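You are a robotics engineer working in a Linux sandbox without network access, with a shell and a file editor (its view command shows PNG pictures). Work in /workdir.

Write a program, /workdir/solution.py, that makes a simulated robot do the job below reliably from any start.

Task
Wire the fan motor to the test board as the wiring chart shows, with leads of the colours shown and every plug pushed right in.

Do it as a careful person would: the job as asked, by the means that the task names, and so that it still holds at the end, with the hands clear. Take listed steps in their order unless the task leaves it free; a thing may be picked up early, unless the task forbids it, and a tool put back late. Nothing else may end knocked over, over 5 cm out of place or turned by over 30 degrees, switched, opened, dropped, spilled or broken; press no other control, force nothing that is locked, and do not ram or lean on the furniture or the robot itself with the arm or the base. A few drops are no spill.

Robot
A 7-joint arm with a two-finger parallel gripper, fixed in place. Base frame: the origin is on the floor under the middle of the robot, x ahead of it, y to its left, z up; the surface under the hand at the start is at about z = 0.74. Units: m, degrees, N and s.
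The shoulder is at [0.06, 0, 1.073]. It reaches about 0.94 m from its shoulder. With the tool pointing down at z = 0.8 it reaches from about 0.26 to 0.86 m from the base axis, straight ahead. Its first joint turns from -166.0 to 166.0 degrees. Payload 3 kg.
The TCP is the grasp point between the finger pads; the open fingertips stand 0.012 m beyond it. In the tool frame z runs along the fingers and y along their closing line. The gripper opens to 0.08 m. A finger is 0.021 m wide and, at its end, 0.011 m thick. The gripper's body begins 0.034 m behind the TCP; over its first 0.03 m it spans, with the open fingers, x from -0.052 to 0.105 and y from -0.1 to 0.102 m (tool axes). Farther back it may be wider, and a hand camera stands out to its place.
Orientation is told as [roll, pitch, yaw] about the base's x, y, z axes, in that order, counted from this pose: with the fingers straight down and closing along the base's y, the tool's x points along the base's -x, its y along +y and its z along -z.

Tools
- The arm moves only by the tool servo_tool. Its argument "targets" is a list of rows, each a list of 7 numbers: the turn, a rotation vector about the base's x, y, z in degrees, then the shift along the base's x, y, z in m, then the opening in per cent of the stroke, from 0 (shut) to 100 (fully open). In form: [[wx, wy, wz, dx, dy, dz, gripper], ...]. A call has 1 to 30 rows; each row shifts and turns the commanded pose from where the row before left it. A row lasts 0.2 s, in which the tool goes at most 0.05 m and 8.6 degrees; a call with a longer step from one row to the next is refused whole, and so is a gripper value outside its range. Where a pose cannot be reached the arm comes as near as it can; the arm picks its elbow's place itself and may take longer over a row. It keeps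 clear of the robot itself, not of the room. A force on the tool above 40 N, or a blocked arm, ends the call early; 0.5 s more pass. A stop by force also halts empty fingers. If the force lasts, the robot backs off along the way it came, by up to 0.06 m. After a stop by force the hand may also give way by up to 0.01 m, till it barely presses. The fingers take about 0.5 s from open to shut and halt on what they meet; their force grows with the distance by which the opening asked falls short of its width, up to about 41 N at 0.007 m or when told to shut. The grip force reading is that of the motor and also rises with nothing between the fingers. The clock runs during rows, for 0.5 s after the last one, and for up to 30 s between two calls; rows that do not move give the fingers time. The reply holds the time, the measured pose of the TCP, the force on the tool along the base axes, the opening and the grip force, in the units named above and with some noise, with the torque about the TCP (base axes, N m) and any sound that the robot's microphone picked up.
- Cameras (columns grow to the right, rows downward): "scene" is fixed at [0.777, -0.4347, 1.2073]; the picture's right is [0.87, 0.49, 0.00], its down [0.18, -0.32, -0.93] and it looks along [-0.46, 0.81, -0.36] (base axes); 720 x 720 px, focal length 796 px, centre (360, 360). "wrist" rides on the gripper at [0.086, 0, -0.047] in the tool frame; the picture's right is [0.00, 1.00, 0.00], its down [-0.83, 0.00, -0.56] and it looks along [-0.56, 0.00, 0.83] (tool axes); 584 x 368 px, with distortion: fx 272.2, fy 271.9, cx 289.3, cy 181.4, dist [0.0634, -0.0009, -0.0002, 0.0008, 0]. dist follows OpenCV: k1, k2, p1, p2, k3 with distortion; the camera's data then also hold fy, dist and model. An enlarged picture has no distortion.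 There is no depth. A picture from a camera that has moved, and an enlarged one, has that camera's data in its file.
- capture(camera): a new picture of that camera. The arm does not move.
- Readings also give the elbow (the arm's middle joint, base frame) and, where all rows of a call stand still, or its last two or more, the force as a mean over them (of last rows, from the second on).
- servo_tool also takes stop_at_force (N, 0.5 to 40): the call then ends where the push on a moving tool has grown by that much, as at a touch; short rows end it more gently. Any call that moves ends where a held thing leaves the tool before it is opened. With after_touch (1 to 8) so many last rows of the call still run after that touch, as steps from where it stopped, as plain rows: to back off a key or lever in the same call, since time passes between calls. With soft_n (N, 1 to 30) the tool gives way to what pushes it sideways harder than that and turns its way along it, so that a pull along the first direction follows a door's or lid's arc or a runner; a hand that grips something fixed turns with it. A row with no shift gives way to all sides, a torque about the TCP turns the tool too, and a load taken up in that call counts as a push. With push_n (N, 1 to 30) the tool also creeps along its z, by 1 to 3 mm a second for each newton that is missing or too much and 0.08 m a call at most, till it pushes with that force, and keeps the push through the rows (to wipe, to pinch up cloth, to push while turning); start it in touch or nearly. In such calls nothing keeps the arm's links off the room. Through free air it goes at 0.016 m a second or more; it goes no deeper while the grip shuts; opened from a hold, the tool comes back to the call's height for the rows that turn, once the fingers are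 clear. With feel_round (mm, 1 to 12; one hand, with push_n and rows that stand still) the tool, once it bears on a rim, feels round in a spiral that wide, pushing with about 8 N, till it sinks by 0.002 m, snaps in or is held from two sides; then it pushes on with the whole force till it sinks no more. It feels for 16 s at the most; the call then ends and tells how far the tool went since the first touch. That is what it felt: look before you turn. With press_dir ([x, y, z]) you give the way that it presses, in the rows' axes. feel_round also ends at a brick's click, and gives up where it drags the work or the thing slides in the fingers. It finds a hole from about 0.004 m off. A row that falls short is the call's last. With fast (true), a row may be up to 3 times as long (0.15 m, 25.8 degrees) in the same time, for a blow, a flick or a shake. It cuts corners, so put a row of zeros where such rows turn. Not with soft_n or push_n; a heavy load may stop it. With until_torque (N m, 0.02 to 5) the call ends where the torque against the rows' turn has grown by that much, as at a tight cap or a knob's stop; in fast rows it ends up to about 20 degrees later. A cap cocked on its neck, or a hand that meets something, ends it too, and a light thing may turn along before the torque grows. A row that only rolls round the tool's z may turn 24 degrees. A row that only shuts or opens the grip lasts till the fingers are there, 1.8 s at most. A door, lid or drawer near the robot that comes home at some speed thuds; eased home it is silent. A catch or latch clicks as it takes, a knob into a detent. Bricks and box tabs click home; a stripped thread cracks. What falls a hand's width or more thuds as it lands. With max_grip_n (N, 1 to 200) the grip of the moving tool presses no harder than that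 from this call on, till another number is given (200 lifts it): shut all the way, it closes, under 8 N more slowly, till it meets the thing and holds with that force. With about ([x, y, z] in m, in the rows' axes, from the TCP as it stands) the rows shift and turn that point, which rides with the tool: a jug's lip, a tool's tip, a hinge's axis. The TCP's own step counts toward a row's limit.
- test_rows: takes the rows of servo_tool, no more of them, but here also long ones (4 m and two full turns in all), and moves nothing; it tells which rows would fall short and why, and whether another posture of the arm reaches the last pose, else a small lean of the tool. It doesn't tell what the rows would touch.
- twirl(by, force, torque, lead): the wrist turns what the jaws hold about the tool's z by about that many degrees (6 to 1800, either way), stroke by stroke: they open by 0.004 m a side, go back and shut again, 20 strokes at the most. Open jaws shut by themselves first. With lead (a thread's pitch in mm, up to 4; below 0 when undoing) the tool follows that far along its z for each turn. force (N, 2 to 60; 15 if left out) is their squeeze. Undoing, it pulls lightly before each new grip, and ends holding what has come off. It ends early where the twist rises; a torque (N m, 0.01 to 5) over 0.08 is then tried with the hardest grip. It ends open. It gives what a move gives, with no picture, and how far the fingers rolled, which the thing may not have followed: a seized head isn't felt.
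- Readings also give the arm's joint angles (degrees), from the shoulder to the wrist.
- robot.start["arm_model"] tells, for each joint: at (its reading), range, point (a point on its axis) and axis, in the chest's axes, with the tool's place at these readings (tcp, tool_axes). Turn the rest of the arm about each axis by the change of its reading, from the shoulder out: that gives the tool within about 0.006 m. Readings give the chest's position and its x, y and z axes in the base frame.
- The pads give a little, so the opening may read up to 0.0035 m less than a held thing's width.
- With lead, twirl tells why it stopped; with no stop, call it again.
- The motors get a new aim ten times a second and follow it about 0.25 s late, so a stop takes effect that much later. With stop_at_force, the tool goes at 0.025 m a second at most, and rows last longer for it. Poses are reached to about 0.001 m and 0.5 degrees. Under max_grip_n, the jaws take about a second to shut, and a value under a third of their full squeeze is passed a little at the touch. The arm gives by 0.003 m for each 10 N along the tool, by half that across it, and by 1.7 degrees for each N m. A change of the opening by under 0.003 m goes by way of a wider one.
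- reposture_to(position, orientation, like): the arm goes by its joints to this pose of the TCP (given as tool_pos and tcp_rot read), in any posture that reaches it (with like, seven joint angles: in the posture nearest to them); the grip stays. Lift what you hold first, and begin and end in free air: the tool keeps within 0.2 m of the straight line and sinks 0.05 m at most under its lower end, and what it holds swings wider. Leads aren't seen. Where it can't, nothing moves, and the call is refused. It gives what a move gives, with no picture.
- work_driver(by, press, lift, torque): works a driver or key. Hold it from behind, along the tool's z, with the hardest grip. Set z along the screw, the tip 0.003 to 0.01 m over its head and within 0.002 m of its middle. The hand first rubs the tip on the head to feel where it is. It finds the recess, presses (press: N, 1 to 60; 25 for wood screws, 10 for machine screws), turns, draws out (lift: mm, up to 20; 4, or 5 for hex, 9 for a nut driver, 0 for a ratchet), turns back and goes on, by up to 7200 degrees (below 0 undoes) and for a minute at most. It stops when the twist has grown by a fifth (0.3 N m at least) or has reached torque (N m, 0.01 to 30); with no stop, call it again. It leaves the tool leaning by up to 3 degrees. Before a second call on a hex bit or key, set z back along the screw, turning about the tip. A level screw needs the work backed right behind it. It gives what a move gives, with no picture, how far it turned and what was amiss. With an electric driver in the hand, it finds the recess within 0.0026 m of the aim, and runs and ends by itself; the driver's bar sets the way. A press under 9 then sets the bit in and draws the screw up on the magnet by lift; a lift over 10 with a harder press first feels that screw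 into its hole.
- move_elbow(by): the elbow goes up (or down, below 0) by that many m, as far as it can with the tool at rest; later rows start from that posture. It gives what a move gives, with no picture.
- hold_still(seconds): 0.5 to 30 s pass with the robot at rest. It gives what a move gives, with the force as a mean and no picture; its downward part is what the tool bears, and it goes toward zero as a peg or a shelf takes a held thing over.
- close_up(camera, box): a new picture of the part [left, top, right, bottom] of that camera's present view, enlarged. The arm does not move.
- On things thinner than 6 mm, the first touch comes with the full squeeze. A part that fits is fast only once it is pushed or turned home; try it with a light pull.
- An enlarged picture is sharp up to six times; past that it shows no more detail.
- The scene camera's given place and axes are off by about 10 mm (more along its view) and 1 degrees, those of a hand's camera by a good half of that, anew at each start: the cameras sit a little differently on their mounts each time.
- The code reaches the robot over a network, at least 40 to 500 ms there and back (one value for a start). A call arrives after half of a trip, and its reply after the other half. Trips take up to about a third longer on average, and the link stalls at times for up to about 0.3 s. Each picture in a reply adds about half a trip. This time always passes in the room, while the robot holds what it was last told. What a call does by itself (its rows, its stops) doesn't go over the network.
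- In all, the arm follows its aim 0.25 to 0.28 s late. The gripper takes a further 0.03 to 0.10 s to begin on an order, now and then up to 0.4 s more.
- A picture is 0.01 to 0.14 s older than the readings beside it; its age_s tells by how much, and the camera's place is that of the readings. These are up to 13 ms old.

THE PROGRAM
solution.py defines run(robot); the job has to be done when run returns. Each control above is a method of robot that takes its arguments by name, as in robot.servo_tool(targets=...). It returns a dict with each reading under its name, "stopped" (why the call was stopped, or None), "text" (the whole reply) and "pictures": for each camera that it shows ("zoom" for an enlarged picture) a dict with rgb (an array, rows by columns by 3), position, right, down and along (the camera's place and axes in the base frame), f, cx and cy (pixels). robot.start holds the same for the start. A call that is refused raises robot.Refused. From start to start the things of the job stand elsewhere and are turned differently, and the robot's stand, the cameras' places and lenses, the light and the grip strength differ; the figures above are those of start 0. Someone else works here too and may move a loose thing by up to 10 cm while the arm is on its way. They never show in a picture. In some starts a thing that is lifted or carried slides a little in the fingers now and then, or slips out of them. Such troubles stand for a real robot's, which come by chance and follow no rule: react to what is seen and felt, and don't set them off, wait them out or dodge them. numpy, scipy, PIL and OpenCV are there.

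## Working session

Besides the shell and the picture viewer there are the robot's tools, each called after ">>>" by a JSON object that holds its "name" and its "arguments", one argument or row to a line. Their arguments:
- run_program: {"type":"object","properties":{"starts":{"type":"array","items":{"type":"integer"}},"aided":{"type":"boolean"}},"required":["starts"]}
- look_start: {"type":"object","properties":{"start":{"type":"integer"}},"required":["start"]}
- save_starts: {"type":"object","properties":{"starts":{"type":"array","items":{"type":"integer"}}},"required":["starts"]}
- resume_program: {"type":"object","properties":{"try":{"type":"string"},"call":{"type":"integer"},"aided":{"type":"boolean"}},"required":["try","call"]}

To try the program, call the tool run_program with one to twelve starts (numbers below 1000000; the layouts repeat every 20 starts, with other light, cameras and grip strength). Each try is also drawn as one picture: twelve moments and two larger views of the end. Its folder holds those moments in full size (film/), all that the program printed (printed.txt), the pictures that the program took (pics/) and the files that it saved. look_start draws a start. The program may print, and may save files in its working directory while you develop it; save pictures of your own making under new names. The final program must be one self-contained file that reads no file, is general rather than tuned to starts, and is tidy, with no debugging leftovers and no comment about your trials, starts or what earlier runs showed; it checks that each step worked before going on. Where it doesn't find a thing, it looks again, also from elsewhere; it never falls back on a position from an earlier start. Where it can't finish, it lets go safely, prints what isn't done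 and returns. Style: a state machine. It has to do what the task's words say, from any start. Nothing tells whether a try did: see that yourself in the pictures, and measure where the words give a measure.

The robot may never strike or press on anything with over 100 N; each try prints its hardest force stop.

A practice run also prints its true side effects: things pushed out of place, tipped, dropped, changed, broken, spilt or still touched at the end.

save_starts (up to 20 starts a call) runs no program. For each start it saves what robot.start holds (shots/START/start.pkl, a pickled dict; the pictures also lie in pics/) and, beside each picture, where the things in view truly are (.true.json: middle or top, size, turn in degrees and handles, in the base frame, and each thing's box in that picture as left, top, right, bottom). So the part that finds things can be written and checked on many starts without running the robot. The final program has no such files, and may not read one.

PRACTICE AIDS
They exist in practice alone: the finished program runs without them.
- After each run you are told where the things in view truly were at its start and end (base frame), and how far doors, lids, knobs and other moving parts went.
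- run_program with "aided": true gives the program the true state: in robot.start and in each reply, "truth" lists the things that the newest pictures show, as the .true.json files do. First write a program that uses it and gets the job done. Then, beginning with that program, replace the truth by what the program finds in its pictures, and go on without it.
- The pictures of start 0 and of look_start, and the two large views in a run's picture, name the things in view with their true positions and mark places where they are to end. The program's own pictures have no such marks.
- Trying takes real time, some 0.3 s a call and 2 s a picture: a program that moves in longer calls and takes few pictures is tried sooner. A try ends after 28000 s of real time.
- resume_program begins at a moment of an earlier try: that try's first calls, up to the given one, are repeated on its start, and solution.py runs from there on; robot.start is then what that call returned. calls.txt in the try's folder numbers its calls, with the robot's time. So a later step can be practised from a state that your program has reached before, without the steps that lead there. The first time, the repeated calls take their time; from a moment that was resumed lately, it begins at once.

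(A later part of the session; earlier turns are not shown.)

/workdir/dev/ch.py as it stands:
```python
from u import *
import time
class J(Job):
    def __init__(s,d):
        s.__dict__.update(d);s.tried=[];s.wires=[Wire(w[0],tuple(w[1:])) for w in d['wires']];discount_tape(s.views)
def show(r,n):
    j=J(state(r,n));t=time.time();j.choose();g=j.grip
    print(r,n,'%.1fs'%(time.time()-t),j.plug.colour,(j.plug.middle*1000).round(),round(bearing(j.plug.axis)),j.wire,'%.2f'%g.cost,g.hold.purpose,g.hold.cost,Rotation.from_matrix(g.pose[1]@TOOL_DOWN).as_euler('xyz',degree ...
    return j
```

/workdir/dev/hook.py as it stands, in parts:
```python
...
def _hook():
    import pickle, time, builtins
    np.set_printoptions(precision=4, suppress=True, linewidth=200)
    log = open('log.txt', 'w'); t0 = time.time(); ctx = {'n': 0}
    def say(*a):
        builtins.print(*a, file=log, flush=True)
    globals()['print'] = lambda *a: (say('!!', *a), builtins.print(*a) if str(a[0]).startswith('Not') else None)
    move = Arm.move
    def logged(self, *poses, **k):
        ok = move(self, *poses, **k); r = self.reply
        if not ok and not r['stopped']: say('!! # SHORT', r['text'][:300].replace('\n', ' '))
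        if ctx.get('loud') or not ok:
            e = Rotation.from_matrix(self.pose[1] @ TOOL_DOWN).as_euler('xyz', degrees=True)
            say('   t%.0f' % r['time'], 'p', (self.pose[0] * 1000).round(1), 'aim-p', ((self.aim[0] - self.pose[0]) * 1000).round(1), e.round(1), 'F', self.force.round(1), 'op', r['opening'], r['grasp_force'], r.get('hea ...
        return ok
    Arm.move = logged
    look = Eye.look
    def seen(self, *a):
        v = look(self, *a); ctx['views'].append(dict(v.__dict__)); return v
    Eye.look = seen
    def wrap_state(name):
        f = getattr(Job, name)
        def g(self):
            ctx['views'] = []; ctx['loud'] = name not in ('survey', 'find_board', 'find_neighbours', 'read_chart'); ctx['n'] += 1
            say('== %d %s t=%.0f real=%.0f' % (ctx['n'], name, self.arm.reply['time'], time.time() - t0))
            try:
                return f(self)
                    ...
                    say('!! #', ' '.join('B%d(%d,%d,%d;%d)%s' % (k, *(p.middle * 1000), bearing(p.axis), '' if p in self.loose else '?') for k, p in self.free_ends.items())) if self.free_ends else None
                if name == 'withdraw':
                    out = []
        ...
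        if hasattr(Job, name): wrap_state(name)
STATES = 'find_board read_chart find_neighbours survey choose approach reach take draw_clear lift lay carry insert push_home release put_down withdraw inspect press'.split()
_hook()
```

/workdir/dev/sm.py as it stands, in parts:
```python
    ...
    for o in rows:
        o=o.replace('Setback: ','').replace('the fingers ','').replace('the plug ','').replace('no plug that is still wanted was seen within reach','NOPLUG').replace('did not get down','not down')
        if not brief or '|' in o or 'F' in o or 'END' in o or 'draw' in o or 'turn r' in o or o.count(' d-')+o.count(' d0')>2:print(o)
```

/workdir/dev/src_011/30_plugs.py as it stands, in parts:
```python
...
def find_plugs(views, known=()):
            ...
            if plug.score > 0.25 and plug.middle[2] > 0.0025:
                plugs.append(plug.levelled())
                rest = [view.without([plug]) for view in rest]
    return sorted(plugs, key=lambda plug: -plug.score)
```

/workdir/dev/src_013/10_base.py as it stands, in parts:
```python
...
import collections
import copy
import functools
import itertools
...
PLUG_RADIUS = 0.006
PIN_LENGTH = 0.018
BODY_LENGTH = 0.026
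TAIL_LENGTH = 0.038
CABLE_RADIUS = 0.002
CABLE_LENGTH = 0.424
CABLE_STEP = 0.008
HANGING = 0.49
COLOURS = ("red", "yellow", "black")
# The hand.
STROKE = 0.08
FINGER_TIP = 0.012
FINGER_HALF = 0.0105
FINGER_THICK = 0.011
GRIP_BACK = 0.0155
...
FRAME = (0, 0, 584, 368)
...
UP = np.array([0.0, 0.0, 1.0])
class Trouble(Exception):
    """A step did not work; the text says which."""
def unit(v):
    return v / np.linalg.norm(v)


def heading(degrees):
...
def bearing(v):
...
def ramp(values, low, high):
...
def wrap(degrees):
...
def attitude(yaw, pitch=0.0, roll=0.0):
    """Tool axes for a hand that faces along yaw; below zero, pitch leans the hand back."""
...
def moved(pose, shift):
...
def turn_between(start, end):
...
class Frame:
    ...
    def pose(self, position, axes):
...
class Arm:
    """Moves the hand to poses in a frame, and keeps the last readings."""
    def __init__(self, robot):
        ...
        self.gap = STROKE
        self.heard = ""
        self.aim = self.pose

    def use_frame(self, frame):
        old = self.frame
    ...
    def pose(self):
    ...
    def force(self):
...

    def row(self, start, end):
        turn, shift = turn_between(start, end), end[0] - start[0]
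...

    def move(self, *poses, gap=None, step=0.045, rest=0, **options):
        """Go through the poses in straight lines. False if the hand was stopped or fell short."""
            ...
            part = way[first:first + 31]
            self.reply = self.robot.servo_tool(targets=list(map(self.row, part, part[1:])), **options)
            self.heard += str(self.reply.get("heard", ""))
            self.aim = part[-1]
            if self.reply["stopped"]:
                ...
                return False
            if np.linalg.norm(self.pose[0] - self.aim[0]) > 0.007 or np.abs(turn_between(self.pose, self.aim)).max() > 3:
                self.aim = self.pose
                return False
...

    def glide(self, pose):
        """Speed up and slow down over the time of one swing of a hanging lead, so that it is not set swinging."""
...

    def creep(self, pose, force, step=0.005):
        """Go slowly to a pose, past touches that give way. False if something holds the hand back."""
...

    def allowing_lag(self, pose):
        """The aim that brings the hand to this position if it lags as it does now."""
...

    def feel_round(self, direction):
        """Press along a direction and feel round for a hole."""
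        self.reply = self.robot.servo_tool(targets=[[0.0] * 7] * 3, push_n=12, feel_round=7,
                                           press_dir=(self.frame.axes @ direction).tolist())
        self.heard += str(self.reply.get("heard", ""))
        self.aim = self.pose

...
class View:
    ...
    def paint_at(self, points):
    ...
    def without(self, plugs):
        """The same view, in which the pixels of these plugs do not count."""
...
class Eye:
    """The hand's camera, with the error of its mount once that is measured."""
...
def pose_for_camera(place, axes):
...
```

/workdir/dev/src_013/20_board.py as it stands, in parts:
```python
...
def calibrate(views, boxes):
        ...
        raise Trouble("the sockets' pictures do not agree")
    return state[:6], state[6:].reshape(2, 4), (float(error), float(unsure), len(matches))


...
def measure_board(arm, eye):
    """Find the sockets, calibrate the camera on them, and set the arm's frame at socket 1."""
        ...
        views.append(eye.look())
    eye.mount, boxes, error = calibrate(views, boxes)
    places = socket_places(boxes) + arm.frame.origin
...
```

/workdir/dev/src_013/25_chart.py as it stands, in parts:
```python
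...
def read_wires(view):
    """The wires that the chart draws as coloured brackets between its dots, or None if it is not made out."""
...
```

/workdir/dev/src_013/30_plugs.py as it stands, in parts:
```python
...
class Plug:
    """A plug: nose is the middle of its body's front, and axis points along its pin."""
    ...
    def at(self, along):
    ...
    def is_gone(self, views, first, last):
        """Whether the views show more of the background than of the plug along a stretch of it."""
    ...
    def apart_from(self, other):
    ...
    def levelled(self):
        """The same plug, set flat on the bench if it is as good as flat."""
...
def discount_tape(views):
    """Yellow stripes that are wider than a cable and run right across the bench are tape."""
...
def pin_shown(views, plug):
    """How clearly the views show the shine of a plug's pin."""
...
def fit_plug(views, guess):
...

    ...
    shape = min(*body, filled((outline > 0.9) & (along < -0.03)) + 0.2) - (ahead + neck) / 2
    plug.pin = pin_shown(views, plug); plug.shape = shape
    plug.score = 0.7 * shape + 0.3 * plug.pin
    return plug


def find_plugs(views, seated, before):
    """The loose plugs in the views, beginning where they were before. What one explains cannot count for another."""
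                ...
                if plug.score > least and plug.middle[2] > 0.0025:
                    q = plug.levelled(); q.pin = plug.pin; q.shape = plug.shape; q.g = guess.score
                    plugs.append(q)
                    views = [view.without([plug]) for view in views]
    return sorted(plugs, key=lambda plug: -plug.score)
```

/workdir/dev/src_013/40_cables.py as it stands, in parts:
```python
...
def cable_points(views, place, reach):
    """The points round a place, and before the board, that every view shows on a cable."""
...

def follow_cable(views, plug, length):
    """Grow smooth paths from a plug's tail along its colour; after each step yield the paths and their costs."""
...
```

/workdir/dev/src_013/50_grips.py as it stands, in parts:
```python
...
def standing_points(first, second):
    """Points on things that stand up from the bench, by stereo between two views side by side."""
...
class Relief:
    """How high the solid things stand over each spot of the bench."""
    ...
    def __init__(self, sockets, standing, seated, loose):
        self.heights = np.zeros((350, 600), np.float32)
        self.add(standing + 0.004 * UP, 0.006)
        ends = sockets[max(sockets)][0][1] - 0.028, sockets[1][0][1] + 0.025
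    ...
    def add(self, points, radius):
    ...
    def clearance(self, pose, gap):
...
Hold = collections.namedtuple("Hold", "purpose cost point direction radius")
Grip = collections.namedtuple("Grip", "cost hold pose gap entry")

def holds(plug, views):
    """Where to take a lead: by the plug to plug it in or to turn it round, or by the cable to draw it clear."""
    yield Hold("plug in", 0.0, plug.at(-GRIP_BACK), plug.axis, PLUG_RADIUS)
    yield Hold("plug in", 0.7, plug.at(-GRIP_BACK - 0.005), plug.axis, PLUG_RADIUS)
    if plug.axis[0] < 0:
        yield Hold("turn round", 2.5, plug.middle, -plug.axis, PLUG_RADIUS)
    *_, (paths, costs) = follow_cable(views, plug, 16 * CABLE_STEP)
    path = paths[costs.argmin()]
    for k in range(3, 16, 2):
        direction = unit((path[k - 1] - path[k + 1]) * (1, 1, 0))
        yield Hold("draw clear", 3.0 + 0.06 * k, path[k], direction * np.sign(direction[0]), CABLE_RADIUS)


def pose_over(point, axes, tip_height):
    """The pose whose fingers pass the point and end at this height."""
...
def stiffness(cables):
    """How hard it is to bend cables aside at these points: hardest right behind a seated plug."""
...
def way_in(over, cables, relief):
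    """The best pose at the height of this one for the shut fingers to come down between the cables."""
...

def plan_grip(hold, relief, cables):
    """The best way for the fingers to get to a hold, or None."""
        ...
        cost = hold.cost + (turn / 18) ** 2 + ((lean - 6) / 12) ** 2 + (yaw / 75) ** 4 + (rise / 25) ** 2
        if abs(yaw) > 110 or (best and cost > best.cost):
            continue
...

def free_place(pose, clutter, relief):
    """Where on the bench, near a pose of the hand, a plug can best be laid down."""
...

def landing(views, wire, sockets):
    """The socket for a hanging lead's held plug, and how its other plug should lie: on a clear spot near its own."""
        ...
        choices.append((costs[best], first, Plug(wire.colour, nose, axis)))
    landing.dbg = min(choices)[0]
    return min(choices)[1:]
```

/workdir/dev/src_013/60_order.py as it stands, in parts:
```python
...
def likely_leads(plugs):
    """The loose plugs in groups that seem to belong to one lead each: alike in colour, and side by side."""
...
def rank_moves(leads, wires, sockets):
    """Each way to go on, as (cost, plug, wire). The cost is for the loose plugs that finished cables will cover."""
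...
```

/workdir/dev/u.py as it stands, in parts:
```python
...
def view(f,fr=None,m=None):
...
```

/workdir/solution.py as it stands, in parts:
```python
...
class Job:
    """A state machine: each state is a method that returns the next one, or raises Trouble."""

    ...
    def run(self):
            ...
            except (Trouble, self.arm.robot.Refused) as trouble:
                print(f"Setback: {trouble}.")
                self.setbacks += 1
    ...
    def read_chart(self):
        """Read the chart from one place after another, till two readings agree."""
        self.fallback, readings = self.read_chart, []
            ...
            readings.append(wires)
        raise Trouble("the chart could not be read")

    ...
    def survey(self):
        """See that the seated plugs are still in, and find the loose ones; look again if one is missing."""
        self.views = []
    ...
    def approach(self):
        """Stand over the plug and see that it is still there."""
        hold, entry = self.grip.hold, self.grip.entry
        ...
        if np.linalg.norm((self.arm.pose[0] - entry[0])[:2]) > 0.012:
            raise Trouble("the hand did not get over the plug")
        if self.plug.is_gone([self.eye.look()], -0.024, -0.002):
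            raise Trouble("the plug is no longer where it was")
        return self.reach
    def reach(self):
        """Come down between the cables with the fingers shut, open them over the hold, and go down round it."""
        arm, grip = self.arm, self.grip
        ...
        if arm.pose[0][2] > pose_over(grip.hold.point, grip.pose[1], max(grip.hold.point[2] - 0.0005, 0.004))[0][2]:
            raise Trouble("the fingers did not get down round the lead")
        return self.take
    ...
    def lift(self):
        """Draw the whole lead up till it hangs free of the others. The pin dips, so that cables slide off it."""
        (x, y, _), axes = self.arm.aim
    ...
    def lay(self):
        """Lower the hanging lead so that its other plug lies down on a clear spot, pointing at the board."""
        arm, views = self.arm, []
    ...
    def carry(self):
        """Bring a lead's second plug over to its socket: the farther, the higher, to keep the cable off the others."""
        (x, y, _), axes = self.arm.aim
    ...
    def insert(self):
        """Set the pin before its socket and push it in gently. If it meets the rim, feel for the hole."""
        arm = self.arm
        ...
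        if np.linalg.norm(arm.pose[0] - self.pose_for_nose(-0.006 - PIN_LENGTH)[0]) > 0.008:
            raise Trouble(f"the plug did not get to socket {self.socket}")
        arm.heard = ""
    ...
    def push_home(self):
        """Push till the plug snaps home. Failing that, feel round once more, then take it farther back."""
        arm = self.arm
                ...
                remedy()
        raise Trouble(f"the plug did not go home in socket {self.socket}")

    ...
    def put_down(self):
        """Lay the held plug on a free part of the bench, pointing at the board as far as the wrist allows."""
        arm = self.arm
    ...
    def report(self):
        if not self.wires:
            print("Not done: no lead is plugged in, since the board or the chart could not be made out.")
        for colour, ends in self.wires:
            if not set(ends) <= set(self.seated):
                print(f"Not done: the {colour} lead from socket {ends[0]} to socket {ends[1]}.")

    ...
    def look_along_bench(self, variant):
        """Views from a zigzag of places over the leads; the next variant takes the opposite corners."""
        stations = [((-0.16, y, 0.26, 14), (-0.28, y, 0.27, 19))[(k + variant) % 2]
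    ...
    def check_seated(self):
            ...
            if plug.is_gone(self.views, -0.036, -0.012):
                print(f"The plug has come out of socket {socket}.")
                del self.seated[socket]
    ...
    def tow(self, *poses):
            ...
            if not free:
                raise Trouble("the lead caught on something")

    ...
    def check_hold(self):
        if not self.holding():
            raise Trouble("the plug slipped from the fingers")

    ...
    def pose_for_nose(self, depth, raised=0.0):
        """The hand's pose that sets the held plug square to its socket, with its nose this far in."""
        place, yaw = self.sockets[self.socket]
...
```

```bash
cd /workdir; python3 - <<'E'
import re
def sub(f,a,b):
    s=open(f).read();assert s.count(a)==1,(f,a,s.count(a));open(f,'w').write(s.replace(a,b))
def between(f,a,b,new):
    s=open(f).read();i=s.index(a);j=s.index(b,i) if b else len(s);open(f,'w').write(s[:i]+new+s[j:])
B='src/20_board.py'
sub(B,"state[6:].reshape(2, 4), (float(error), float(unsure), len(matches))","state[6:].reshape(2, 4)")
sub(B,"eye.mount, boxes, error = calibrate","eye.mount, boxes = calibrate")
P='src/30_plugs.py'
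sub(P,"""    plug.pin = pin_shown(views, plug); plug.shape = shape
    plug.score = 0.7 * shape + 0.3 * plug.pin
""","""    plug.score = 0.7 * shape + 0.3 * pin_shown(views, plug)
""")
sub(P,"""                    q = plug.levelled(); q.pin = plug.pin; q.shape = plug.shape; q.g = guess.score
                    plugs.append(q)
""","""                    plugs.append(plug.levelled())
""")
C='src/40_cables.py'
between(C,"def follow_cable",None,'''def follow_cable(views, plug, steps):
    """Grow smooth paths from a plug's tail along its colour; after each step yield the paths and their costs."""
    index = COLOURS.index(plug.colour)
    bends = np.radians([angle * heading(360 * k / count)[:2] for angle, count in
                        ((0, 1), (7, 6), (15, 10), (25, 14), (37, 14)) for k in range(count)])
    paths, costs = plug.at(np.array([[CABLE_STEP, 0.0]]) - TAIL_LENGTH), np.zeros(1)
    for _ in range(steps):
        ahead = unit(paths[:, -1] - paths[:, -2])
        side = unit(np.cross(UP, ahead) + 1e-6)
        ways = unit(ahead[:, None] + np.tan(bends) @ np.stack([side, np.cross(ahead, side)], 1))
        ends = (paths[:, -1:] + CABLE_STEP * ways).reshape(-1, 3)
        paints = np.array([view.paint_at(ends) for view in views])
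        bare = (paints[..., 3] - (paints[..., index] + paints[..., :3].max(-1)) / 2).sum(0)
        cost = (costs[:, None] + 1.5 * (bends ** 2).sum(1)).ravel() + (bare + 0.2) / (paints[..., 3].sum(0) + 0.5)
        cost += 0.7 * ends[:, 2].clip(0) + 0.4 * ramp(-ends[:, 2], 0.0, 0.005) + ramp(ends[:, 0], -0.004, 0.0)
        order = np.argsort(cost)[:3000]
        cells = np.round(ends[order] / 0.003) @ (1e6, 1e3, 1) + 1e9 * np.round(ways[..., 0].flat[order])
        best = order[np.sort(np.unique(cells, return_index=True)[1])[:200]]
        paths, costs = np.concatenate([paths[best // len(bends)], ends[best, None]], axis=1), cost[best]
        yield paths, costs


def joining_costs(views, plug, others):
    """For each other plug, the cost of the best two paths from the tails that meet to make one cable's length."""
    count, joins = round(CABLE_LENGTH / CABLE_STEP), []
    outward = list(follow_cable(views, plug, count))
    for other in others:
        inward, least = list(follow_cable(views, other, count)), np.inf
        for first, second in itertools.product(range(0, count, 2), range(count)):
            excess = (first + second + 1 - count) * CABLE_STEP
            if abs(excess) < 0.025:
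                (paths, costs), (other_paths, other_costs) = outward[first], inward[second]
                off = ((paths[:, None, -2:] - other_paths[:, :-3:-1]) ** 2).sum((2, 3)) / 0.0057 ** 2
                least = min(least, (costs[:, None] + other_costs + off).min() + (excess / 0.02) ** 2)
        joins.append(least)
    return np.array(joins)


def other_end(views, seated, expected, plugs, strangers, all_seen):
    """Which plug shares a seated plug's cable: by the cable, and by lying newly near where it is expected."""
    if len(plugs) < 2 and all_seen:
        return plugs[0]
    doubts = joining_costs(views, seated, plugs).clip(0, 20)
    for k, plug in enumerate(plugs):
        doubts[k] += 3 * np.log1p(plug.apart_from(expected) / 0.03)
        doubts[k] += 6 * any(plug.apart_from(stranger) < 0.005 for stranger in strangers)
    best, second = np.sort(np.r_[doubts, np.inf, np.inf])[:2]
    return plugs[doubts.argmin()] if best < min(second - 1.5, 25 if all_seen else 14) else None


''')
A='src/10_base.py'
sub(A,"return v / np.linalg.norm(v)","return v / np.linalg.norm(v, axis=-1, keepdims=True)")
sub(A,'''        self.heard = ""
        self.aim = self.pose

    def use_frame''','''        self.snapped = self.popped = False
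        self.aim = self.pose

    def use_frame''')
sub(A,'''    def row(self, start, end):''','''    def note(self, reply):
        """Keep a reply, and the sounds of a plug going home or coming loose."""
        self.reply = reply
        self.snapped |= "snap" in str(reply.get("heard"))
        self.popped |= "pop" in str(reply.get("heard"))

    def row(self, start, end):''')
sub(A,'''            self.reply = self.robot.servo_tool(targets=list(map(self.row, part, part[1:])), **options)
            self.heard += str(self.reply.get("heard", ""))
''','''            self.note(self.robot.servo_tool(targets=list(map(self.row, part, part[1:])), **options))
''')
sub(A,'''            if np.linalg.norm(self.pose[0] - self.aim[0]) > 0.007 or np.abs(turn_between(self.pose, self.aim)).max() > 3:
''','''            if self.distance_to(self.aim) > 0.007 or np.abs(turn_between(self.pose, self.aim)).max() > 3:
''')
between(A,"    def creep(","    def allowing_lag",'''    def creep(self, pose, force, step=0.005, most=15.0):
        """Go slowly to a pose, past touches that give way. False if something holds the hand back."""
        left = []
        while not self.move(pose, step=step, stop_at_force=force) and self.reply["stopped"]:
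            left.append(self.distance_to(pose))
            if len(left) > 5 or (len(left) > 1 and left[-2] - left[-1] < 0.002) or np.linalg.norm(self.force) > most:
                return False
        return True

    def shut(self):
        """Close the fingers gently, and only then squeeze."""
        self.move(gap=0.0, rest=2, max_grip_n=7)
        self.move(rest=2, max_grip_n=200)

    def unwind(self, pose):
        """If the upper arm has wound round, take a posture like the first one, at this pose in free air."""
        first = self.robot.start["joint angles"]
        if abs(self.reply["joint angles"][2] - first[2]) > 50:
            self.move(pose, rest=1)
            with contextlib.suppress(self.robot.Refused):
                self.robot.reposture_to(position=list(map(float, self.reply["tool_pos"])), like=list(map(float, first)),
                                        orientation=list(map(float, self.reply["tcp_rot"])))
            self.move(rest=15)

    def distance_to(self, pose):
        return np.linalg.norm(self.pose[0] - pose[0])

''')
sub(A,'''        self.reply = self.robot.servo_tool(targets=[[0.0] * 7] * 3, push_n=12, feel_round=7,
                                           press_dir=(self.frame.axes @ direction).tolist())
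        self.heard += str(self.reply.get("heard", ""))
''','''        self.note(self.robot.servo_tool(targets=[[0.0] * 7] * 3, push_n=12, feel_round=7,
                                        press_dir=(self.frame.axes @ direction).tolist()))
''')
sub(A,"import copy\n","import contextlib\nimport copy\n")
G='src/50_grips.py'
sub(G,"self.add(standing + 0.004 * UP, 0.006)","self.add(standing + 0.004 * UP, 0.012)")
between(G,"def holds(","def pose_over",'''def holds(plug, views):
    """Where to take a lead: by the plug to plug it in, or by the plug or the cable to lay it aside first."""
    yield Hold("plug in", 0.0, plug.at(-GRIP_BACK), plug.axis, PLUG_RADIUS)
    yield Hold("plug in", 0.7, plug.at(-GRIP_BACK - 0.005), plug.axis, PLUG_RADIUS)
    for cost, point in ((2.5, plug.middle), (2.7, plug.at(-0.002))):
        yield Hold("lay aside", cost, point, plug.axis * np.copysign(1, plug.axis[0]), PLUG_RADIUS)
    *_, (paths, costs) = follow_cable(views, plug, 16)
    path = paths[costs.argmin()]
    for k in range(3, 16, 2):
        along = unit((path[k - 1] - path[k + 1]) * (1, 1, 0))
        yield Hold("lay aside", 3.0 + 0.08 * k, path[k], along * np.copysign(1, along[0]), CABLE_RADIUS)


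''')
sub(G,'''        if abs(yaw) > 110 or''','''        cost += 3 * ramp(-point[0], 0.24, 0.31)
        if abs(yaw) > 110 or''')
between(G,"def free_place","def landing",'''def free_place(pose, ahead, clutter, relief, socket):
    """The best pose near this one to lay down a plug that lies some way ahead of the hand, and near its socket."""
    def cost(position):
        apart = (clutter - position)[:, :2] @ pose[1][:2, :2] / (0.035, 0.022)
        hand = position - ahead
        crowd = np.log1p(np.exp(-(apart ** 2).sum(1)).sum()) + 10 * (relief.clearance((hand, pose[1]), 0.03) < 0)
        return crowd + 10 * abs(position[1] - pose[0][1]) + 4 * ramp(-hand[0], 0.22, 0.3) + 8 * ramp(
            abs(position[1] - socket[1]), 0.2, 0.35)

    rows = np.clip(pose[0][1] + np.arange(-0.12, 0.121, 0.015), -0.52, -0.01)
    places = [np.array([x, y, pose[0][2]]) for x in (-0.11, -0.135, -0.16) for y in rows]
    return min(places, key=cost) - ahead, pose[1]


''')
sub(G,"    landing.dbg = min(choices)[0]\n","")
sub(G,'"The best pose near this one to lay down a plug that lies some way ahead of the hand, and near its socket."','"The best pose near this one to lay down a plug that lies some way ahead of the hand; its cable must reach."')
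sub(G,"clutter, relief, socket):","clutter, relief, anchor):")
sub(G,'''        return crowd + 10 * abs(position[1] - pose[0][1]) + 4 * ramp(-hand[0], 0.22, 0.3) + 8 * ramp(
            abs(position[1] - socket[1]), 0.2, 0.35)
''','''        strain = 8 * ramp(abs(position[1] - anchor[1]), 0.18, 0.33) + 4 * ramp(-hand[0], 0.22, 0.3)
        return crowd + strain + 10 * abs(position[1] - pose[0][1])
''')
E
cat > src/70_job.py <<'E'
# ---------------------------------------------------------------- the job

class Job:
    """A state machine: each state is a method that returns the next one, or raises Trouble."""

    MOST_SETBACKS = 30
    REST = np.array([-0.16, -0.26, 0.40]), attitude(0, 0)

    def __init__(self, robot):
        self.arm = Arm(robot)
        self.eye = Eye(self.arm)
        self.sockets, self.wires, self.standing, self.views = {}, [], np.zeros((0, 3)), []
        self.seated, self.free_ends, self.loose, self.tried = {}, {}, [], []
        self.wire = self.socket = self.plug = self.grip = self.held = self.laid = None
        self.fallback, self.setbacks = self.find_board, 0

    def run(self):
        state = self.find_board
        while state:
            try:
                state = state()
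            except (Trouble, self.arm.robot.Refused) as trouble:
                print(f"Setback: {trouble}.")
                self.setbacks += 1
                state = self.recover if self.setbacks <= self.MOST_SETBACKS + 2 else self.report

    # ---- getting to know the place

    def find_board(self):
        self.sockets = measure_board(self.arm, self.eye)
        return self.read_chart

    def read_chart(self):
        """Read the chart from one place after another, till two readings agree."""
        self.fallback, readings = self.read_chart, []
        for x, y in itertools.product((-0.24, -0.30), (-0.18, -0.25, -0.11)):
            wires = read_wires(self.look_from(x, y, 0.36, -50, (92, 50, 492, 300) if x > -0.27 else FRAME))
            if wires and wires in readings:
                self.wires = wires
                return self.find_neighbours
            readings.append(wires)
        raise Trouble("the chart could not be read")

    def find_neighbours(self):
        """Measure the things that stand to the left and right of the leads."""
        self.fallback = self.survey
        for y in (0.01, -0.60):
            pair = [self.look_from(-0.21, y + aside, 0.26, 12) for aside in (0.0, 0.05)]
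            self.standing = np.vstack([self.standing, standing_points(*pair)])
        return self.survey

    def survey(self):
        """See that the seated plugs are still in, and find the loose ones; look again if one is missing."""
        self.views = []
        for sweep in range(2):
            self.views += self.look_along_bench(self.setbacks + sweep)
            self.check_seated()
            wanted = collections.Counter(wire.colour for wire in self.wires for n in wire.ends if n not in self.seated)
            found = find_plugs(self.views, self.seated.values(), self.loose)
            missing = wanted - collections.Counter(plug.colour for plug in found if plug.score > 0.5)
            if not missing:
                break
        if not wanted:
            return self.press_again if self.arm.popped else self.withdraw
        strangers = self.unclaimed()
        self.loose = [plug for colour, count in wanted.items()
                      for plug in [plug for plug in found if plug.colour == colour][:count]]
        for socket, expected in self.free_ends.items():
            plugs = [plug for plug in self.unclaimed() if plug.colour == expected.colour]
            self.free_ends[socket] = other_end(self.cable_views(), self.seated[self.partner(socket)], expected,
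                                               plugs, strangers, not missing[expected.colour]) or expected
        return self.choose

    # ---- taking hold

    def choose(self):
        """Pick the next plug, its wire and the grip. A begun lead comes first; at worst it is begun anew."""
        moves = [(0.0, plug, self.wire_at(socket)) for socket, plug in self.free_ends.items() if plug in self.loose]
        moves += [(5.5, self.seated[self.partner(socket)], self.wire_at(socket)) for socket in self.free_ends]
        begun = {plug.colour for plug in self.free_ends.values()}
        wires = [wire for wire in self.wires if not set(wire.ends) & set(self.seated)]
        moves += [(10.0 + cost + 3 * ramp(-plug.score, -0.6, -0.3), plug, wire) for cost, plug, wire in
                  rank_moves(likely_leads(self.unclaimed()), wires, self.sockets) if plug.colour not in begun]
        least, grip_for = np.inf, functools.cache(self.best_grip)
        for cost, plug, wire in sorted(moves, key=lambda move: move[0]):
            if cost < least and cost + grip_for(plug).cost < least:
                least, self.plug, self.wire, self.grip = cost + grip_for(plug).cost, plug, wire, grip_for(plug)
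        if least == np.inf:
            raise Trouble("no plug that is still wanted was seen within reach")
        return self.approach

    def approach(self):
        """Stand over the plug and see that it is still there."""
        hold, entry = self.grip.hold, self.grip.entry
        self.tried.append(hold.point)
        self.arm.move(moved(entry, max(0.105 - entry[0][2], 0.04) * UP), gap=STROKE, rest=2)
        if np.linalg.norm((self.arm.pose[0] - entry[0])[:2]) > 0.012:
            raise Trouble("the hand did not get over the plug")
        if self.plug.is_gone([self.eye.look()], -0.024, -0.002):
            raise Trouble("the plug is no longer where it was")
        return self.reach

    def reach(self):
        """Come down between the cables with the fingers shut, open them over the hold, and go down round it."""
        arm, grip = self.arm, self.grip
        arm.move(moved(grip.entry, max(0.078 - grip.entry[0][2], 0.015) * UP), gap=0.0, rest=2)
        arm.creep(arm.allowing_lag(grip.entry), 5.0)
        if arm.pose[0][2] > grip.entry[0][2] + 0.005:
            raise Trouble("the hand met something on its way down")
        over = moved(grip.pose, (grip.entry[0][2] - grip.pose[0][2]) * UP)
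        if np.linalg.norm((over[0] - arm.pose[0])[:2]) > 0.003:
            arm.creep(arm.allowing_lag(over), 6.0)
        arm.move(gap=grip.gap, rest=1)
        for _ in range(2):
            error = (over[0] - arm.pose[0]) * (1, 1, 0)
            if np.linalg.norm(error) > 0.0012:
                arm.move(moved(arm.aim, 0.7 * error.clip(-0.005, 0.005)), rest=1)
        arm.creep(arm.allowing_lag(grip.pose), 4.0, step=0.0022)
        if arm.pose[0][2] > pose_over(grip.hold.point, grip.pose[1], max(grip.hold.point[2] - 0.0005, 0.004))[0][2]:
            raise Trouble("the fingers did not get down round the lead")
        return self.take

    def take(self):
        """Close the fingers, and note how the plug lies in them or before them."""
        arm, hold = self.arm, self.grip.hold
        if arm.force[2] > 2.0:
            arm.move(moved(arm.aim, 0.0003 * (arm.force[2] - 1.0) * UP), rest=1)
        arm.shut()
        if not (self.holding() if hold.radius == PLUG_RADIUS else arm.opening > SHUT):
            arm.move(gap=self.grip.gap, rest=1)
            raise Trouble("the fingers did not close on what they should")
        position, axes = arm.pose
        middle, axis = (self.plug.middle - position) @ axes * (1, 0, 1), unit(self.plug.axis @ axes * (1, 0, 1))
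        if hold.radius == CABLE_RADIUS:
            axis = unit(middle * (1, 0, 0))
            middle = axis * np.linalg.norm(self.plug.middle - position)
        self.held = Plug(self.plug.colour, middle + axis * BODY_LENGTH / 2, axis)
        if self.plug in self.seated.values():
            return self.unplug
        if hold.purpose == "lay aside":
            self.setbacks += 1
            return self.put_down
        return self.carry if set(self.wire.ends) & set(self.seated) else self.lift

    def unplug(self):
        """Pull a begun lead out again: lifting it will bring up its other plug, wherever that lies."""
        self.socket, = set(self.wire.ends) & set(self.seated)
        del self.seated[self.socket], self.free_ends[self.partner(self.socket)]
        self.setbacks += 1
        popped = self.arm.popped
        self.draw_back()
        self.arm.popped = popped
        self.check_hold()
        return self.lift

    # ---- bringing a plug to its socket

    def lift(self):
        """Draw the whole lead up till it hangs free of the others. The pin dips, so that cables slide off it."""
        (x, y, _), axes = self.arm.aim
        x, yaw = min(x, -0.10), bearing(-axes[:, 0])
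        self.tow(moved(self.arm.aim, 0.02 * UP), (np.array([x, y, 0.12]), attitude(yaw, 28)),
                 (np.array([x, y, 0.32]), attitude(yaw / 2, 28)), (np.array([x, y, HANGING + 0.04]), attitude(0, -12)))
        self.arm.unwind((np.array([-0.16, y, HANGING + 0.1]), attitude(0, -12)))
        return self.lay

    def lay(self):
        """Lower the hanging lead so that its other plug lies down on a clear spot, pointing at the board."""
        arm, views = self.arm, []
        middle = np.mean([self.sockets[n][0][1] for n in self.wire.ends])
        for aside in np.array([0.05, -0.05]) * np.sign(arm.aim[0][1] - middle):
            arm.glide((np.array([-0.19, middle + aside, HANGING + 0.06]), attitude(0, 10)))
            views.append(self.eye.look((132, 0, 452, 200)))
        self.check_hold()
        self.socket, self.laid = landing(views, self.wire, self.sockets)
        touch = self.laid.at(-0.02) * (1, 1, 0) + (0.042, 0.0, HANGING), attitude(0, -6)
        arm.glide(moved(touch, 0.05 * UP))
        over = self.pose_for_nose(-PIN_LENGTH - 0.013, 0.028)
        far = moved(touch, -0.12 * self.laid.axis - 0.14 * UP)
        arm.move(touch, far, between(far, over, 0.75), step=0.02)
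        self.tow(over)
        return self.insert

    def carry(self):
        """Bring a lead's second plug over to its socket: the farther, the higher, to keep the cable off the others."""
        (x, y, _), axes = self.arm.aim
        self.socket, = set(self.wire.ends) - set(self.seated)
        over = self.pose_for_nose(-PIN_LENGTH - 0.013, 0.028)
        height = over[0][2] + min(0.02 + 0.5 * abs(over[0][1] - y), 0.13)
        self.tow(moved(self.arm.aim, 0.02 * UP), (np.array([min(x, -0.10), y, height]), axes),
                 (np.array([min(x, -0.10), over[0][1], height]), over[1]), over)
        return self.insert

    def insert(self):
        """Set the pin before its socket and push it in gently. If it meets the rim, feel for the hole."""
        arm = self.arm
        for depth in (-0.013, -0.006):
            arm.creep(self.pose_for_nose(depth - PIN_LENGTH), 6.0)
            self.check_hold()
        if arm.distance_to(self.pose_for_nose(-0.006 - PIN_LENGTH)) > 0.008:
            raise Trouble(f"the plug did not get to socket {self.socket}")
        arm.snapped = False
        arm.move(arm.allowing_lag(self.pose_for_nose(0.003)), step=0.005, stop_at_force=7.0)
        self.check_hold()
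        if self.depth() < -0.011:
            arm.feel_round(self.inward())
        return self.push_home

    def push_home(self):
        """Push till the plug snaps home. Failing that, feel round once more, then take it farther back."""
        arm = self.arm
        for remedy in (self.feel_again, self.grip_farther_back, None):
            self.check_hold()
            arm.move(arm.pose, rest=1)
            arm.move(moved(arm.aim, 0.02 * self.inward()), step=0.002, stop_at_force=21.0)
            if arm.snapped:
                return self.release
            if remedy:
                remedy()
        raise Trouble(f"the plug did not go home in socket {self.socket}")

    def release(self):
        self.seated[self.socket], self.held = Plug(self.plug.colour, self.sockets[self.socket][0], self.inward()), None
        if not self.free_ends.pop(self.socket, None):
            self.free_ends[self.partner(self.socket)] = self.laid
        self.loose = [plug for plug in self.loose if plug is not self.plug]
        self.leave_socket()
        return self.survey

    # ---- mending and ending

    def recover(self):
        if self.held and self.arm.opening > SHUT:
            return self.put_down
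        self.held = None
        return self.fallback if self.setbacks <= self.MOST_SETBACKS else self.withdraw

    def put_down(self):
        """Lay the held plug on a free part of the bench, pointing at the board as far as the wrist allows."""
        arm, held = self.arm, self.held
        self.draw_back()
        position, axes = arm.pose
        yaw = np.clip(bearing(-axes[:, 0]) - bearing(axes @ held.axis), -85, 85)
        axes = attitude(yaw, np.clip(-np.degrees(np.arctan2(held.axis[2], abs(held.axis[0]))), -16, 16))
        ahead = axes @ held.middle * (1, 1, 0)
        anchor = next((self.seated[n].nose for n in self.wire.ends if n in self.seated), position)
        clutter = cable_points(self.views, np.array([-0.135, position[1], 0.0]), 0.14)
        place = free_place(pose_over(position * (1, 1, 0), axes, 0.002), ahead, clutter, self.relief(self.plug), anchor)
        height = np.clip(position[2], 0.07, 0.12) + 0.8 * np.linalg.norm(ahead)
        if not self.draw(moved(arm.aim, (height - position[2]) * UP),
                         moved(place, (height - place[0][2]) * UP + ahead / 3)):
            place = pose_over(arm.pose[0] * (1, 1, 0), arm.pose[1], 0.002)
        arm.creep(moved(place, 0.03 * UP), 4.0, step=0.015)
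        arm.creep(place, 4.0, step=0.003)
        arm.move(gap=0.024, rest=1)
        for socket, plug in self.free_ends.items():
            if plug is self.plug:
                self.free_ends[socket] = Plug(plug.colour, arm.pose[0] + axes @ held.nose, axes @ held.axis)
        self.loose, self.held = [plug for plug in self.loose if plug is not self.plug], None
        return self.recover

    def press_again(self):
        """A plug was heard to come loose, so push each one home once more."""
        arm = self.arm
        arm.popped = False
        for place, yaw in self.sockets.values():
            grip = place - 0.024 * heading(yaw) + 0.008 * UP, attitude(yaw, -6)
            arm.move(moved(grip, 0.055 * UP), gap=0.022, rest=2)
            arm.creep(arm.allowing_lag(grip), 4.0)
            arm.shut()
            arm.move(moved(arm.aim, 0.016 * heading(yaw)), step=0.002, stop_at_force=21.0)
            self.leave_socket()
        return self.survey

    def withdraw(self):
        self.rise(0.2)
        if self.sockets:
            self.arm.move(self.REST, gap=STROKE)
        return self.report

    def report(self):
        if not self.wires:
            print("Not done: no lead is plugged in, since the board or the chart could not be made out.")
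        for colour, ends in self.wires:
            if not set(ends) <= set(self.seated):
                print(f"Not done: the {colour} lead from socket {ends[0]} to socket {ends[1]}.")

    # ---- small steps

    def rise(self, height):
        if self.arm.aim[0][2] < height:
            self.arm.move(moved(self.arm.aim, (height - self.arm.aim[0][2]) * UP))

    def look_from(self, x, y, height, pitch, box=FRAME):
        self.rise(0.11)
        self.arm.move(pose_for_camera((x, y, height), attitude(0, pitch)), gap=STROKE, rest=3)
        return self.eye.look(box)

    def look_along_bench(self, variant):
        """Views from a zigzag of places over the leads; the next variant takes the opposite corners."""
        stations = [((-0.16, y, 0.26, 14), (-0.28, y, 0.27, 19))[(k + variant) % 2]
                    for k, y in enumerate(np.linspace(-0.60, 0.06, 7))]
        self.rise(0.11)
        self.arm.unwind(self.REST)
        views = [self.look_from(*station) for station in stations[::1 if self.arm.pose[0][1] < -0.27 else -1]]
        discount_tape(views)
        return views

    def draw(self, *poses):
        """Draw a lead through some poses, gently enough not to pull a plug out. False if it catches."""
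        return all(self.arm.creep(pose, 4.0, step=0.015, most=5.5) and self.arm.opening > SHUT for pose in poses)

    def tow(self, *poses):
        free = self.draw(*poses)
        self.check_hold()
        if not free:
            raise Trouble("the lead caught on something")

    def draw_back(self):
        """Draw the held plug straight back from the board till its pin is free."""
        if self.arm.pose[0][0] > -0.045:
            self.arm.creep(moved(self.arm.pose, (-0.047 - self.arm.pose[0][0], 0, 0)), 25.0)

    def feel_again(self):
        self.arm.move(self.arm.pose, rest=1)
        self.arm.feel_round(self.inward())

    def grip_farther_back(self):
        if self.depth() > -0.011:
            self.arm.move(self.arm.pose, rest=1)
            self.arm.move(gap=0.02, rest=1)
            self.arm.move(moved(self.arm.aim, -0.006 * self.inward()), rest=1)
            self.arm.shut()

    def leave_socket(self):
        self.arm.move(self.arm.pose, step=0.003, rest=2)
        self.arm.move(gap=0.022, rest=1)
        self.arm.move(moved(self.arm.aim, (-0.004, 0, 0.0)), moved(self.arm.aim, (-0.012, 0, 0.05)))

    # ---- checks and measures

    def check_seated(self):
        for socket, plug in list(self.seated.items()):
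            if plug.is_gone(self.views, -0.036, -0.012):
                print(f"The plug has come out of socket {socket}.")
                del self.seated[socket]
                if not self.free_ends.pop(self.partner(socket), None):
                    self.free_ends[socket] = plug

    def check_hold(self):
        if not self.holding():
            raise Trouble("the plug slipped from the fingers")

    def holding(self):
        return 0.009 < self.arm.opening < 0.0128

    def best_grip(self, plug):
        """The cheapest grip on a plug's lead; a place that was tried before costs more."""
        relief, views, best = self.relief(plug), self.cable_views(), Grip(np.inf, *[None] * 4)
        for hold in itertools.islice(holds(plug, views), None if plug in self.loose else 2):
            tries = sum(np.linalg.norm(point - hold.point) < 0.008 for point in self.tried)
            hold = hold._replace(cost=hold.cost + 1.6 * tries)
            if hold.cost < best.cost:
                grip = plan_grip(hold, relief, cable_points(views, hold.point, 0.056))
                best = grip if grip and grip.cost < best.cost else best
        return best

    def cable_views(self):
        return [view.without([*self.loose, *self.seated.values()]) for view in self.views]

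    def relief(self, besides):
        return Relief(self.sockets, self.standing, set(self.seated.values()) - {besides}, set(self.loose) - {besides})

    def unclaimed(self):
        return [plug for plug in self.loose if plug not in self.free_ends.values()]

    def wire_at(self, socket):
        return next(wire for wire in self.wires if socket in wire.ends)

    def partner(self, socket):
        return sum(self.wire_at(socket).ends) - socket

    def inward(self):
        return heading(self.sockets[self.socket][1])

    def pose_for_nose(self, depth, raised=0.0):
        """The hand's pose that sets the held plug square to its socket, with its nose this far in."""
        place, yaw = self.sockets[self.socket]
        axes = attitude(yaw, -np.degrees(np.arctan2(self.held.axis[2], -self.held.axis[0])))
        return place + depth * self.inward() + raised * UP - axes @ self.held.nose, axes

    def depth(self):
        position, axes = self.arm.pose
        return (position + axes @ self.held.nose - self.sockets[self.socket][0]) @ self.inward()


def run(robot):
    Job(robot).run()
E
sed -i 's/^STROKE = 0.08$/STROKE = 0.08\nSHUT = 0.0008/' src/10_base.py
python3 - <<'E'
f='/workdir/dev/hook.py';s=open(f).read()
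s=s.replace("""        if not ok and not r['stopped']: say('!! # SHORT', r['text'][:300].replace('\\n', ' '))
""","""        if not ok and not r['stopped']: say('!! # SHORT'); say('   ', r['text'][200:600].replace('\\n', ' '))
        if r['stopped'] and 'limit' in r['stopped']: say('!! HARD', r['stopped'][15:80])
        if not ctx.get('loud') and r.get('heard'): say('!! heard', r['heard'])
        if 'pop' in str(r.get('heard')) or 'thud' in str(r.get('heard')): say('!! heard', r['heard'])
        jl.write('%d %s %s\\n' % (ctx['n'], (self.pose[0] * 1000).round(), np.round(r['joint angles']))); jl.flush()
""")
s=s.replace("log = open('log.txt', 'w');","log = open('log.txt', 'w'); jl = open('joints.txt', 'w');")
s=s.replace("""    look = Eye.look
""","""    feel = Arm.feel_round
    def felt(self, d):
        feel(self, d); say('!! # F')
    Arm.feel_round = felt
    unwind = Arm.unwind
    def unw(self, p):
        j = self.reply['joint angles']; unwind(self, p)
        if j is not self.reply['joint angles']: say('!! UNWIND', np.round(j), np.round(self.reply['joint angles']))
    Arm.unwind = unw
    jc = joining_costs
    def jcl(*a):
        c = jc(*a); say('!! # ends', np.sort(c)[:3].round(1).clip(0, 99)); return c
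    globals()['joining_costs'] = jcl
    look = Eye.look
""")
s=s.replace("""                if name == 'withdraw':""","""                if name in ('insert', 'push_home') and self.held: say('!! depth', self.depth(), 'snap' if self.arm.snapped else '')
                if name == 'lay' and self.laid: say('!! # land', self.socket, (self.laid.middle * 1000).round(), round(bearing(self.laid.axis)))
                if name == 'withdraw':""")
s=s.replace("draw_clear lift","unplug press_again lift")
open(f,'w').write(s)
f='/workdir/dev/sm.py';s=open(f).read()
s=s.replace("'draw' in o or 'turn r' in o","'aside' in o or 'SHORT' in o")
open(f,'w').write(s)
E
awk 'length>120{print FILENAME": "FNR}' src/*.py; dev/r <<'E'
from ch import *
for r,n in (('013_start120',130),('013_start120',99),('013_start120',115),('013_start120',148),('013_start120',160),('013_start121',99),('013_start123',116),('013_start123',90)): j=show(r,n)
j.loose=[p for p in j.loose if p not in j.free_ends.values()];j.choose();g=j.grip;print(j.plug.middle,g.cost,g.hold.purpose,g.pose[0],g.gap,g.entry[0])
E
```

```text
013_start120 130 24.0s red [ -77. -385.    8.] 12 Wire(colour='red', ends=(1, 5)) 3.13 lay aside 2.7 [ 0. -9.  4.] [ -67.8 -383.1   17.2] 0.027 [-2. -0. 14.]
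013_start120 99 35.8s red [ -78. -386.    8.] 12 Wire(colour='red', ends=(1, 5)) 3.15 lay aside 2.7 [  0. -10.   4.] [ -68.4 -383.3   17.2] 0.027 [-2. -0. 14.]
013_start120 115 2.5s red [-92.  16.   6.] 53 Wire(colour='red', ends=(2, 3)) 3.57 lay aside 3.24 [-0. -6. 45.] [-116.9  -17.7   13.4] 0.019 [-1. -1. 11.]
013_start120 148 31.6s red [-142. -400.    6.] 40 Wire(colour='red', ends=(1, 5)) 4.56 lay aside 4.2 [ 0. -6. 43.] [-246.5 -490.    13.4] 0.016 [-0. -0.  7.]
013_start120 160 22.6s red [-176. -450.    6.] 26 Wire(colour='red', ends=(1, 5)) 6.52 lay aside 3.88 [-0. -6. 23.] [-272.8 -492.4   13.4] 0.009 [-2. 19.  7.]
013_start121 99 0.7s red [-141.  -28.    6.] -26 Wire(colour='red', ends=(2, 3)) 0.24 plug in 0.0 [ -0.  -6. -34.] [-143.8  -26.7   14. ] 0.027 [-1.  1. 14.]
013_start123 116 5.2s yellow [ -63. -319.    6.] 51 Wire(colour='yellow', ends=(10, 13)) 4.10 lay aside 3.88 [ 0. -6. 51.] [-128.7 -401.7   13.4] 0.016 [-1. -1. 11.]
013_start123 90 1.1s red [-115. -180.    6.] -49 Wire(colour='red', ends=(1, 5)) 1.53 plug in 0.0 [ -0.  -6. -49.] [-117.4 -177.2   17.2] 0.017 [ 6.  7. 11.]
[-0.013  0.     0.045] 0.7000000000000014 plug in [-0.0213  0.      0.053 ] 0.024 [-0.0228  0.      0.067 ]
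```

```bash
cd /workdir; python3 - <<'E'
def sub(f,a,b):
    s=open(f).read();assert s.count(a)==1,(f,a,s.count(a));open(f,'w').write(s.replace(a,b))
def between(f,a,b,new):
    s=open(f).read();i=s.index(a);j=s.index(b,i) if b else len(s);open(f,'w').write(s[:i]+new+s[j:])
sub('src/40_cables.py',"doubts[k] += 6 * any","doubts[k] += 12 * any")
G='src/50_grips.py'
between(G,"def plan_grip","def free_place",'''def grip_options(hold, cables):
    """Ways to set the fingers round a hold, as (cost, pose, gap): turned, leaning, and more or less open."""
    point, rise = hold.point, np.degrees(np.arcsin(hold.direction[2]))
    for turn, lean in itertools.product((0, 8, -8, 16, -16, 24, -24), (6, 11, 16)):
        yaw = wrap(bearing(hold.direction) + turn)
        axes = attitude(yaw, -lean - rise)
        awkward = (turn / 18) ** 2 + ((lean - 6) / 12) ** 2 + (yaw / 75) ** 4 + (rise / 25) ** 2
        awkward += 3 * ramp(-point[0], 0.24, 0.31)
        ahead, aside, above = ((cables - point) @ np.column_stack([heading(yaw), heading(yaw + 90), UP])).T
        beside = np.abs(ahead + above.clip(0) * np.tan(np.radians(lean))) < FINGER_HALF + 0.003
        for margin in (0.006, 0.004, 0.0025):
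            gap = 2 * (hold.radius + margin) + 0.024 * abs(np.sin(np.radians(turn)))
            pressed = (gap / 2 + FINGER_THICK + 0.002 + 0.25 * above.clip(0) - np.abs(aside)).clip(0) * beside
            on_cable = ((pressed > 0) & (above < 0.003)).sum() > 3
            pinched = beside & (np.abs(aside) < gap / 2) & (above > 0.009 - 2 * hold.radius) & (above < 0.011)
            cost = (hold.cost + awkward + 150 * (0.006 - margin) + on_cable * (0.4 + (lean / 10) ** 2)
                    + 2.5 * ramp(pinched.sum(), 3, 25) + (pressed * stiffness(cables)).max(initial=0.0))
            tips = max(point[2] + hold.radius - 0.011, 0.0042 if on_cable else hold.radius / 6)
            if abs(yaw) < 110 and not (on_cable and hold.radius == CABLE_RADIUS):
                yield cost, pose_over(point, axes, tips), gap


def plan_grip(hold, relief, cables, best):
    """The best grip on a hold for which the hand has room, if it beats the best so far."""
    off_line = np.cross(cables - hold.point, hold.direction)
    cables = cables[np.linalg.norm(off_line * (0.6, 0.6, 1.0), axis=1) > 0.0045]
    for cost, pose, gap in sorted(grip_options(hold, cables), key=lambda option: option[0]):
        if cost < best.cost and relief.clearance(pose, gap + 0.002) >= 0.0:
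            entry, detour = way_in(pose_over(hold.point, pose[1], hold.point[2] + hold.radius + 0.003), cables, relief)
            if cost + detour < best.cost:
                best = Grip(cost + detour, hold, pose, gap, entry)
    return best


''')
sub('src/70_job.py','''                grip = plan_grip(hold, relief, cable_points(views, hold.point, 0.056))
                best = grip if grip and grip.cost < best.cost else best
''','''                best = plan_grip(hold, relief, cable_points(views, hold.point, 0.056), best)
''')
E
awk 'length>120{print FILENAME": "FNR}' src/*.py; dev/r <<'E'
from ch import *
for r,n in (('013_start120',130),('013_start120',115),('013_start120',148),('013_start120',160),('013_start121',99),('013_start123',116),('013_start123',90)): j=show(r,n)
import cProfile,pstats
cProfile.run("show('013_start120',148)",'/tmp/p');pstats.Stats('/tmp/p').sort_stats('tottime').print_stats(6)
E
```

```text
013_start120 130 4.0s red [ -77. -385.    8.] 12 Wire(colour='red', ends=(1, 5)) 3.13 lay aside 2.7 [ 0. -9.  4.] [ -67.8 -383.1   17.2] 0.027 [-2. -0. 14.]
013_start120 115 2.8s red [-92.  16.   6.] 53 Wire(colour='red', ends=(2, 3)) 3.57 lay aside 3.24 [-0. -6. 45.] [-116.9  -17.7   13.4] 0.019 [-1. -1. 11.]
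013_start120 148 9.2s red [-142. -400.    6.] 40 Wire(colour='red', ends=(1, 5)) 4.56 lay aside 4.2 [ 0. -6. 43.] [-246.5 -490.    13.4] 0.016 [-0. -0.  7.]
013_start120 160 3.7s red [-176. -450.    6.] 26 Wire(colour='red', ends=(1, 5)) 6.52 lay aside 3.88 [-0. -6. 23.] [-272.8 -492.4   13.4] 0.009 [-2. 19.  7.]
013_start121 99 0.6s red [-141.  -28.    6.] -26 Wire(colour='red', ends=(2, 3)) 0.24 plug in 0.0 [ -0.  -6. -34.] [-143.8  -26.7   14. ] 0.027 [-1.  1. 14.]
013_start123 116 1.3s yellow [ -63. -319.    6.] 51 Wire(colour='yellow', ends=(10, 13)) 4.10 lay aside 3.88 [ 0. -6. 51.] [-128.7 -401.7   13.4] 0.016 [-1. -1. 11.]
013_start123 90 0.4s red [-115. -180.    6.] -49 Wire(colour='red', ends=(1, 5)) 1.93 plug in 0.0 [ -0.  -6. -49.] [-117.4 -177.2   17.2] 0.017 [ 6.  7. 11.]
013_start120 148 7.9s red [-142. -400.    6.] 40 Wire(colour='red', ends=(1, 5)) 4.56 lay aside 4.2 [ 0. -6. 43.] [-246.5 -490.    13.4] 0.016 [-0. -0.  7.]
Mon Dec 21 14:55:37 2026    /tmp/p

         415361 function calls (415306 primitive calls) in 10.976 seconds

   Ordered by: internal time
   List reduced from 364 to 6 due to restriction <6>

   ncalls  tottime  percall  cumtime  percall filename:lineno(function)
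     5570    2.372    0.000    2.372    0.000 {method 'reduce' of 'numpy.ufunc' objects}
     1190    2.120    0.002    2.120    0.002 /workdir/src/10_base.py:230(project)
       28    1.751    0.063    1.769    0.063 /workdir/src/10_base.py:234(rays)
      211    1.131    0.005    1.131    0.005 {method 'copy' of 'numpy.ndarray' objects}
     6480    1.090    0.000    1.090    0.000 {built-in method numpy.array}
      770    0.501    0.001    0.501    0.001 {remap}
```

```bash
cd /workdir; cat > dev/chaos.py <<'E'


def _chaos():
    import sys
    st = {'on': None, 'n': 0, 'unplug': 0, 'press': 0}
    base_holds = holds
    choose = Job.choose
    def ch(self):
        if st['on'] is None:
            st['on'] = any(p.colour == 'yellow' and np.linalg.norm(p.middle[:2] - (-0.132, -0.445)) < 0.006 for p in self.loose)
        globals()['holds'] = base_holds
        if st['on']:
            st['n'] += 1
            want = {1: 3.0 + 0.08 * 13, 2: 3.0 + 0.08 * 5, 3: 2.7}.get(st['n'])
            if want:
                globals()['holds'] = lambda p, v: (h for h in base_holds(p, v) if abs(h.cost - want) < 1e-6)
            if st['n'] == 4:
                try:
                    self.arm.move(self.REST, rest=1)
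                    j = list(self.arm.reply['joint angles']); j[0] += 100; j[2] -= 100
                    self.arm.robot.reposture_to(position=list(map(float, self.arm.reply['tool_pos'])), orientation=list(map(float, self.arm.reply['tcp_rot'])), like=list(map(float, j)))
                    self.arm.move(rest=2); print('# wound', np.round(self.arm.reply['joint angles']))
                    self.arm.unwind(self.REST)
                except Exception as e:
                    print('# wind failed', repr(e))
            if self.free_ends and len(self.seated) == 3 and not st['unplug']:
                st['unplug'] = 1
                self.loose = [p for p in self.loose if p not in self.free_ends.values()]
            if len(self.seated) == 13 and not st['press']:
                st['press'] = 1; self.arm.popped = True
        return choose(self)
    Job.choose = ch
_chaos()
E
cat src/*.py dev/hook.py dev/chaos.py > solution.py; python3 -m pyflakes solution.py 2>/dev/null | head; python3 -c "import solution"; rm -f log.txt joints.txt
```

```text
(no output)
```

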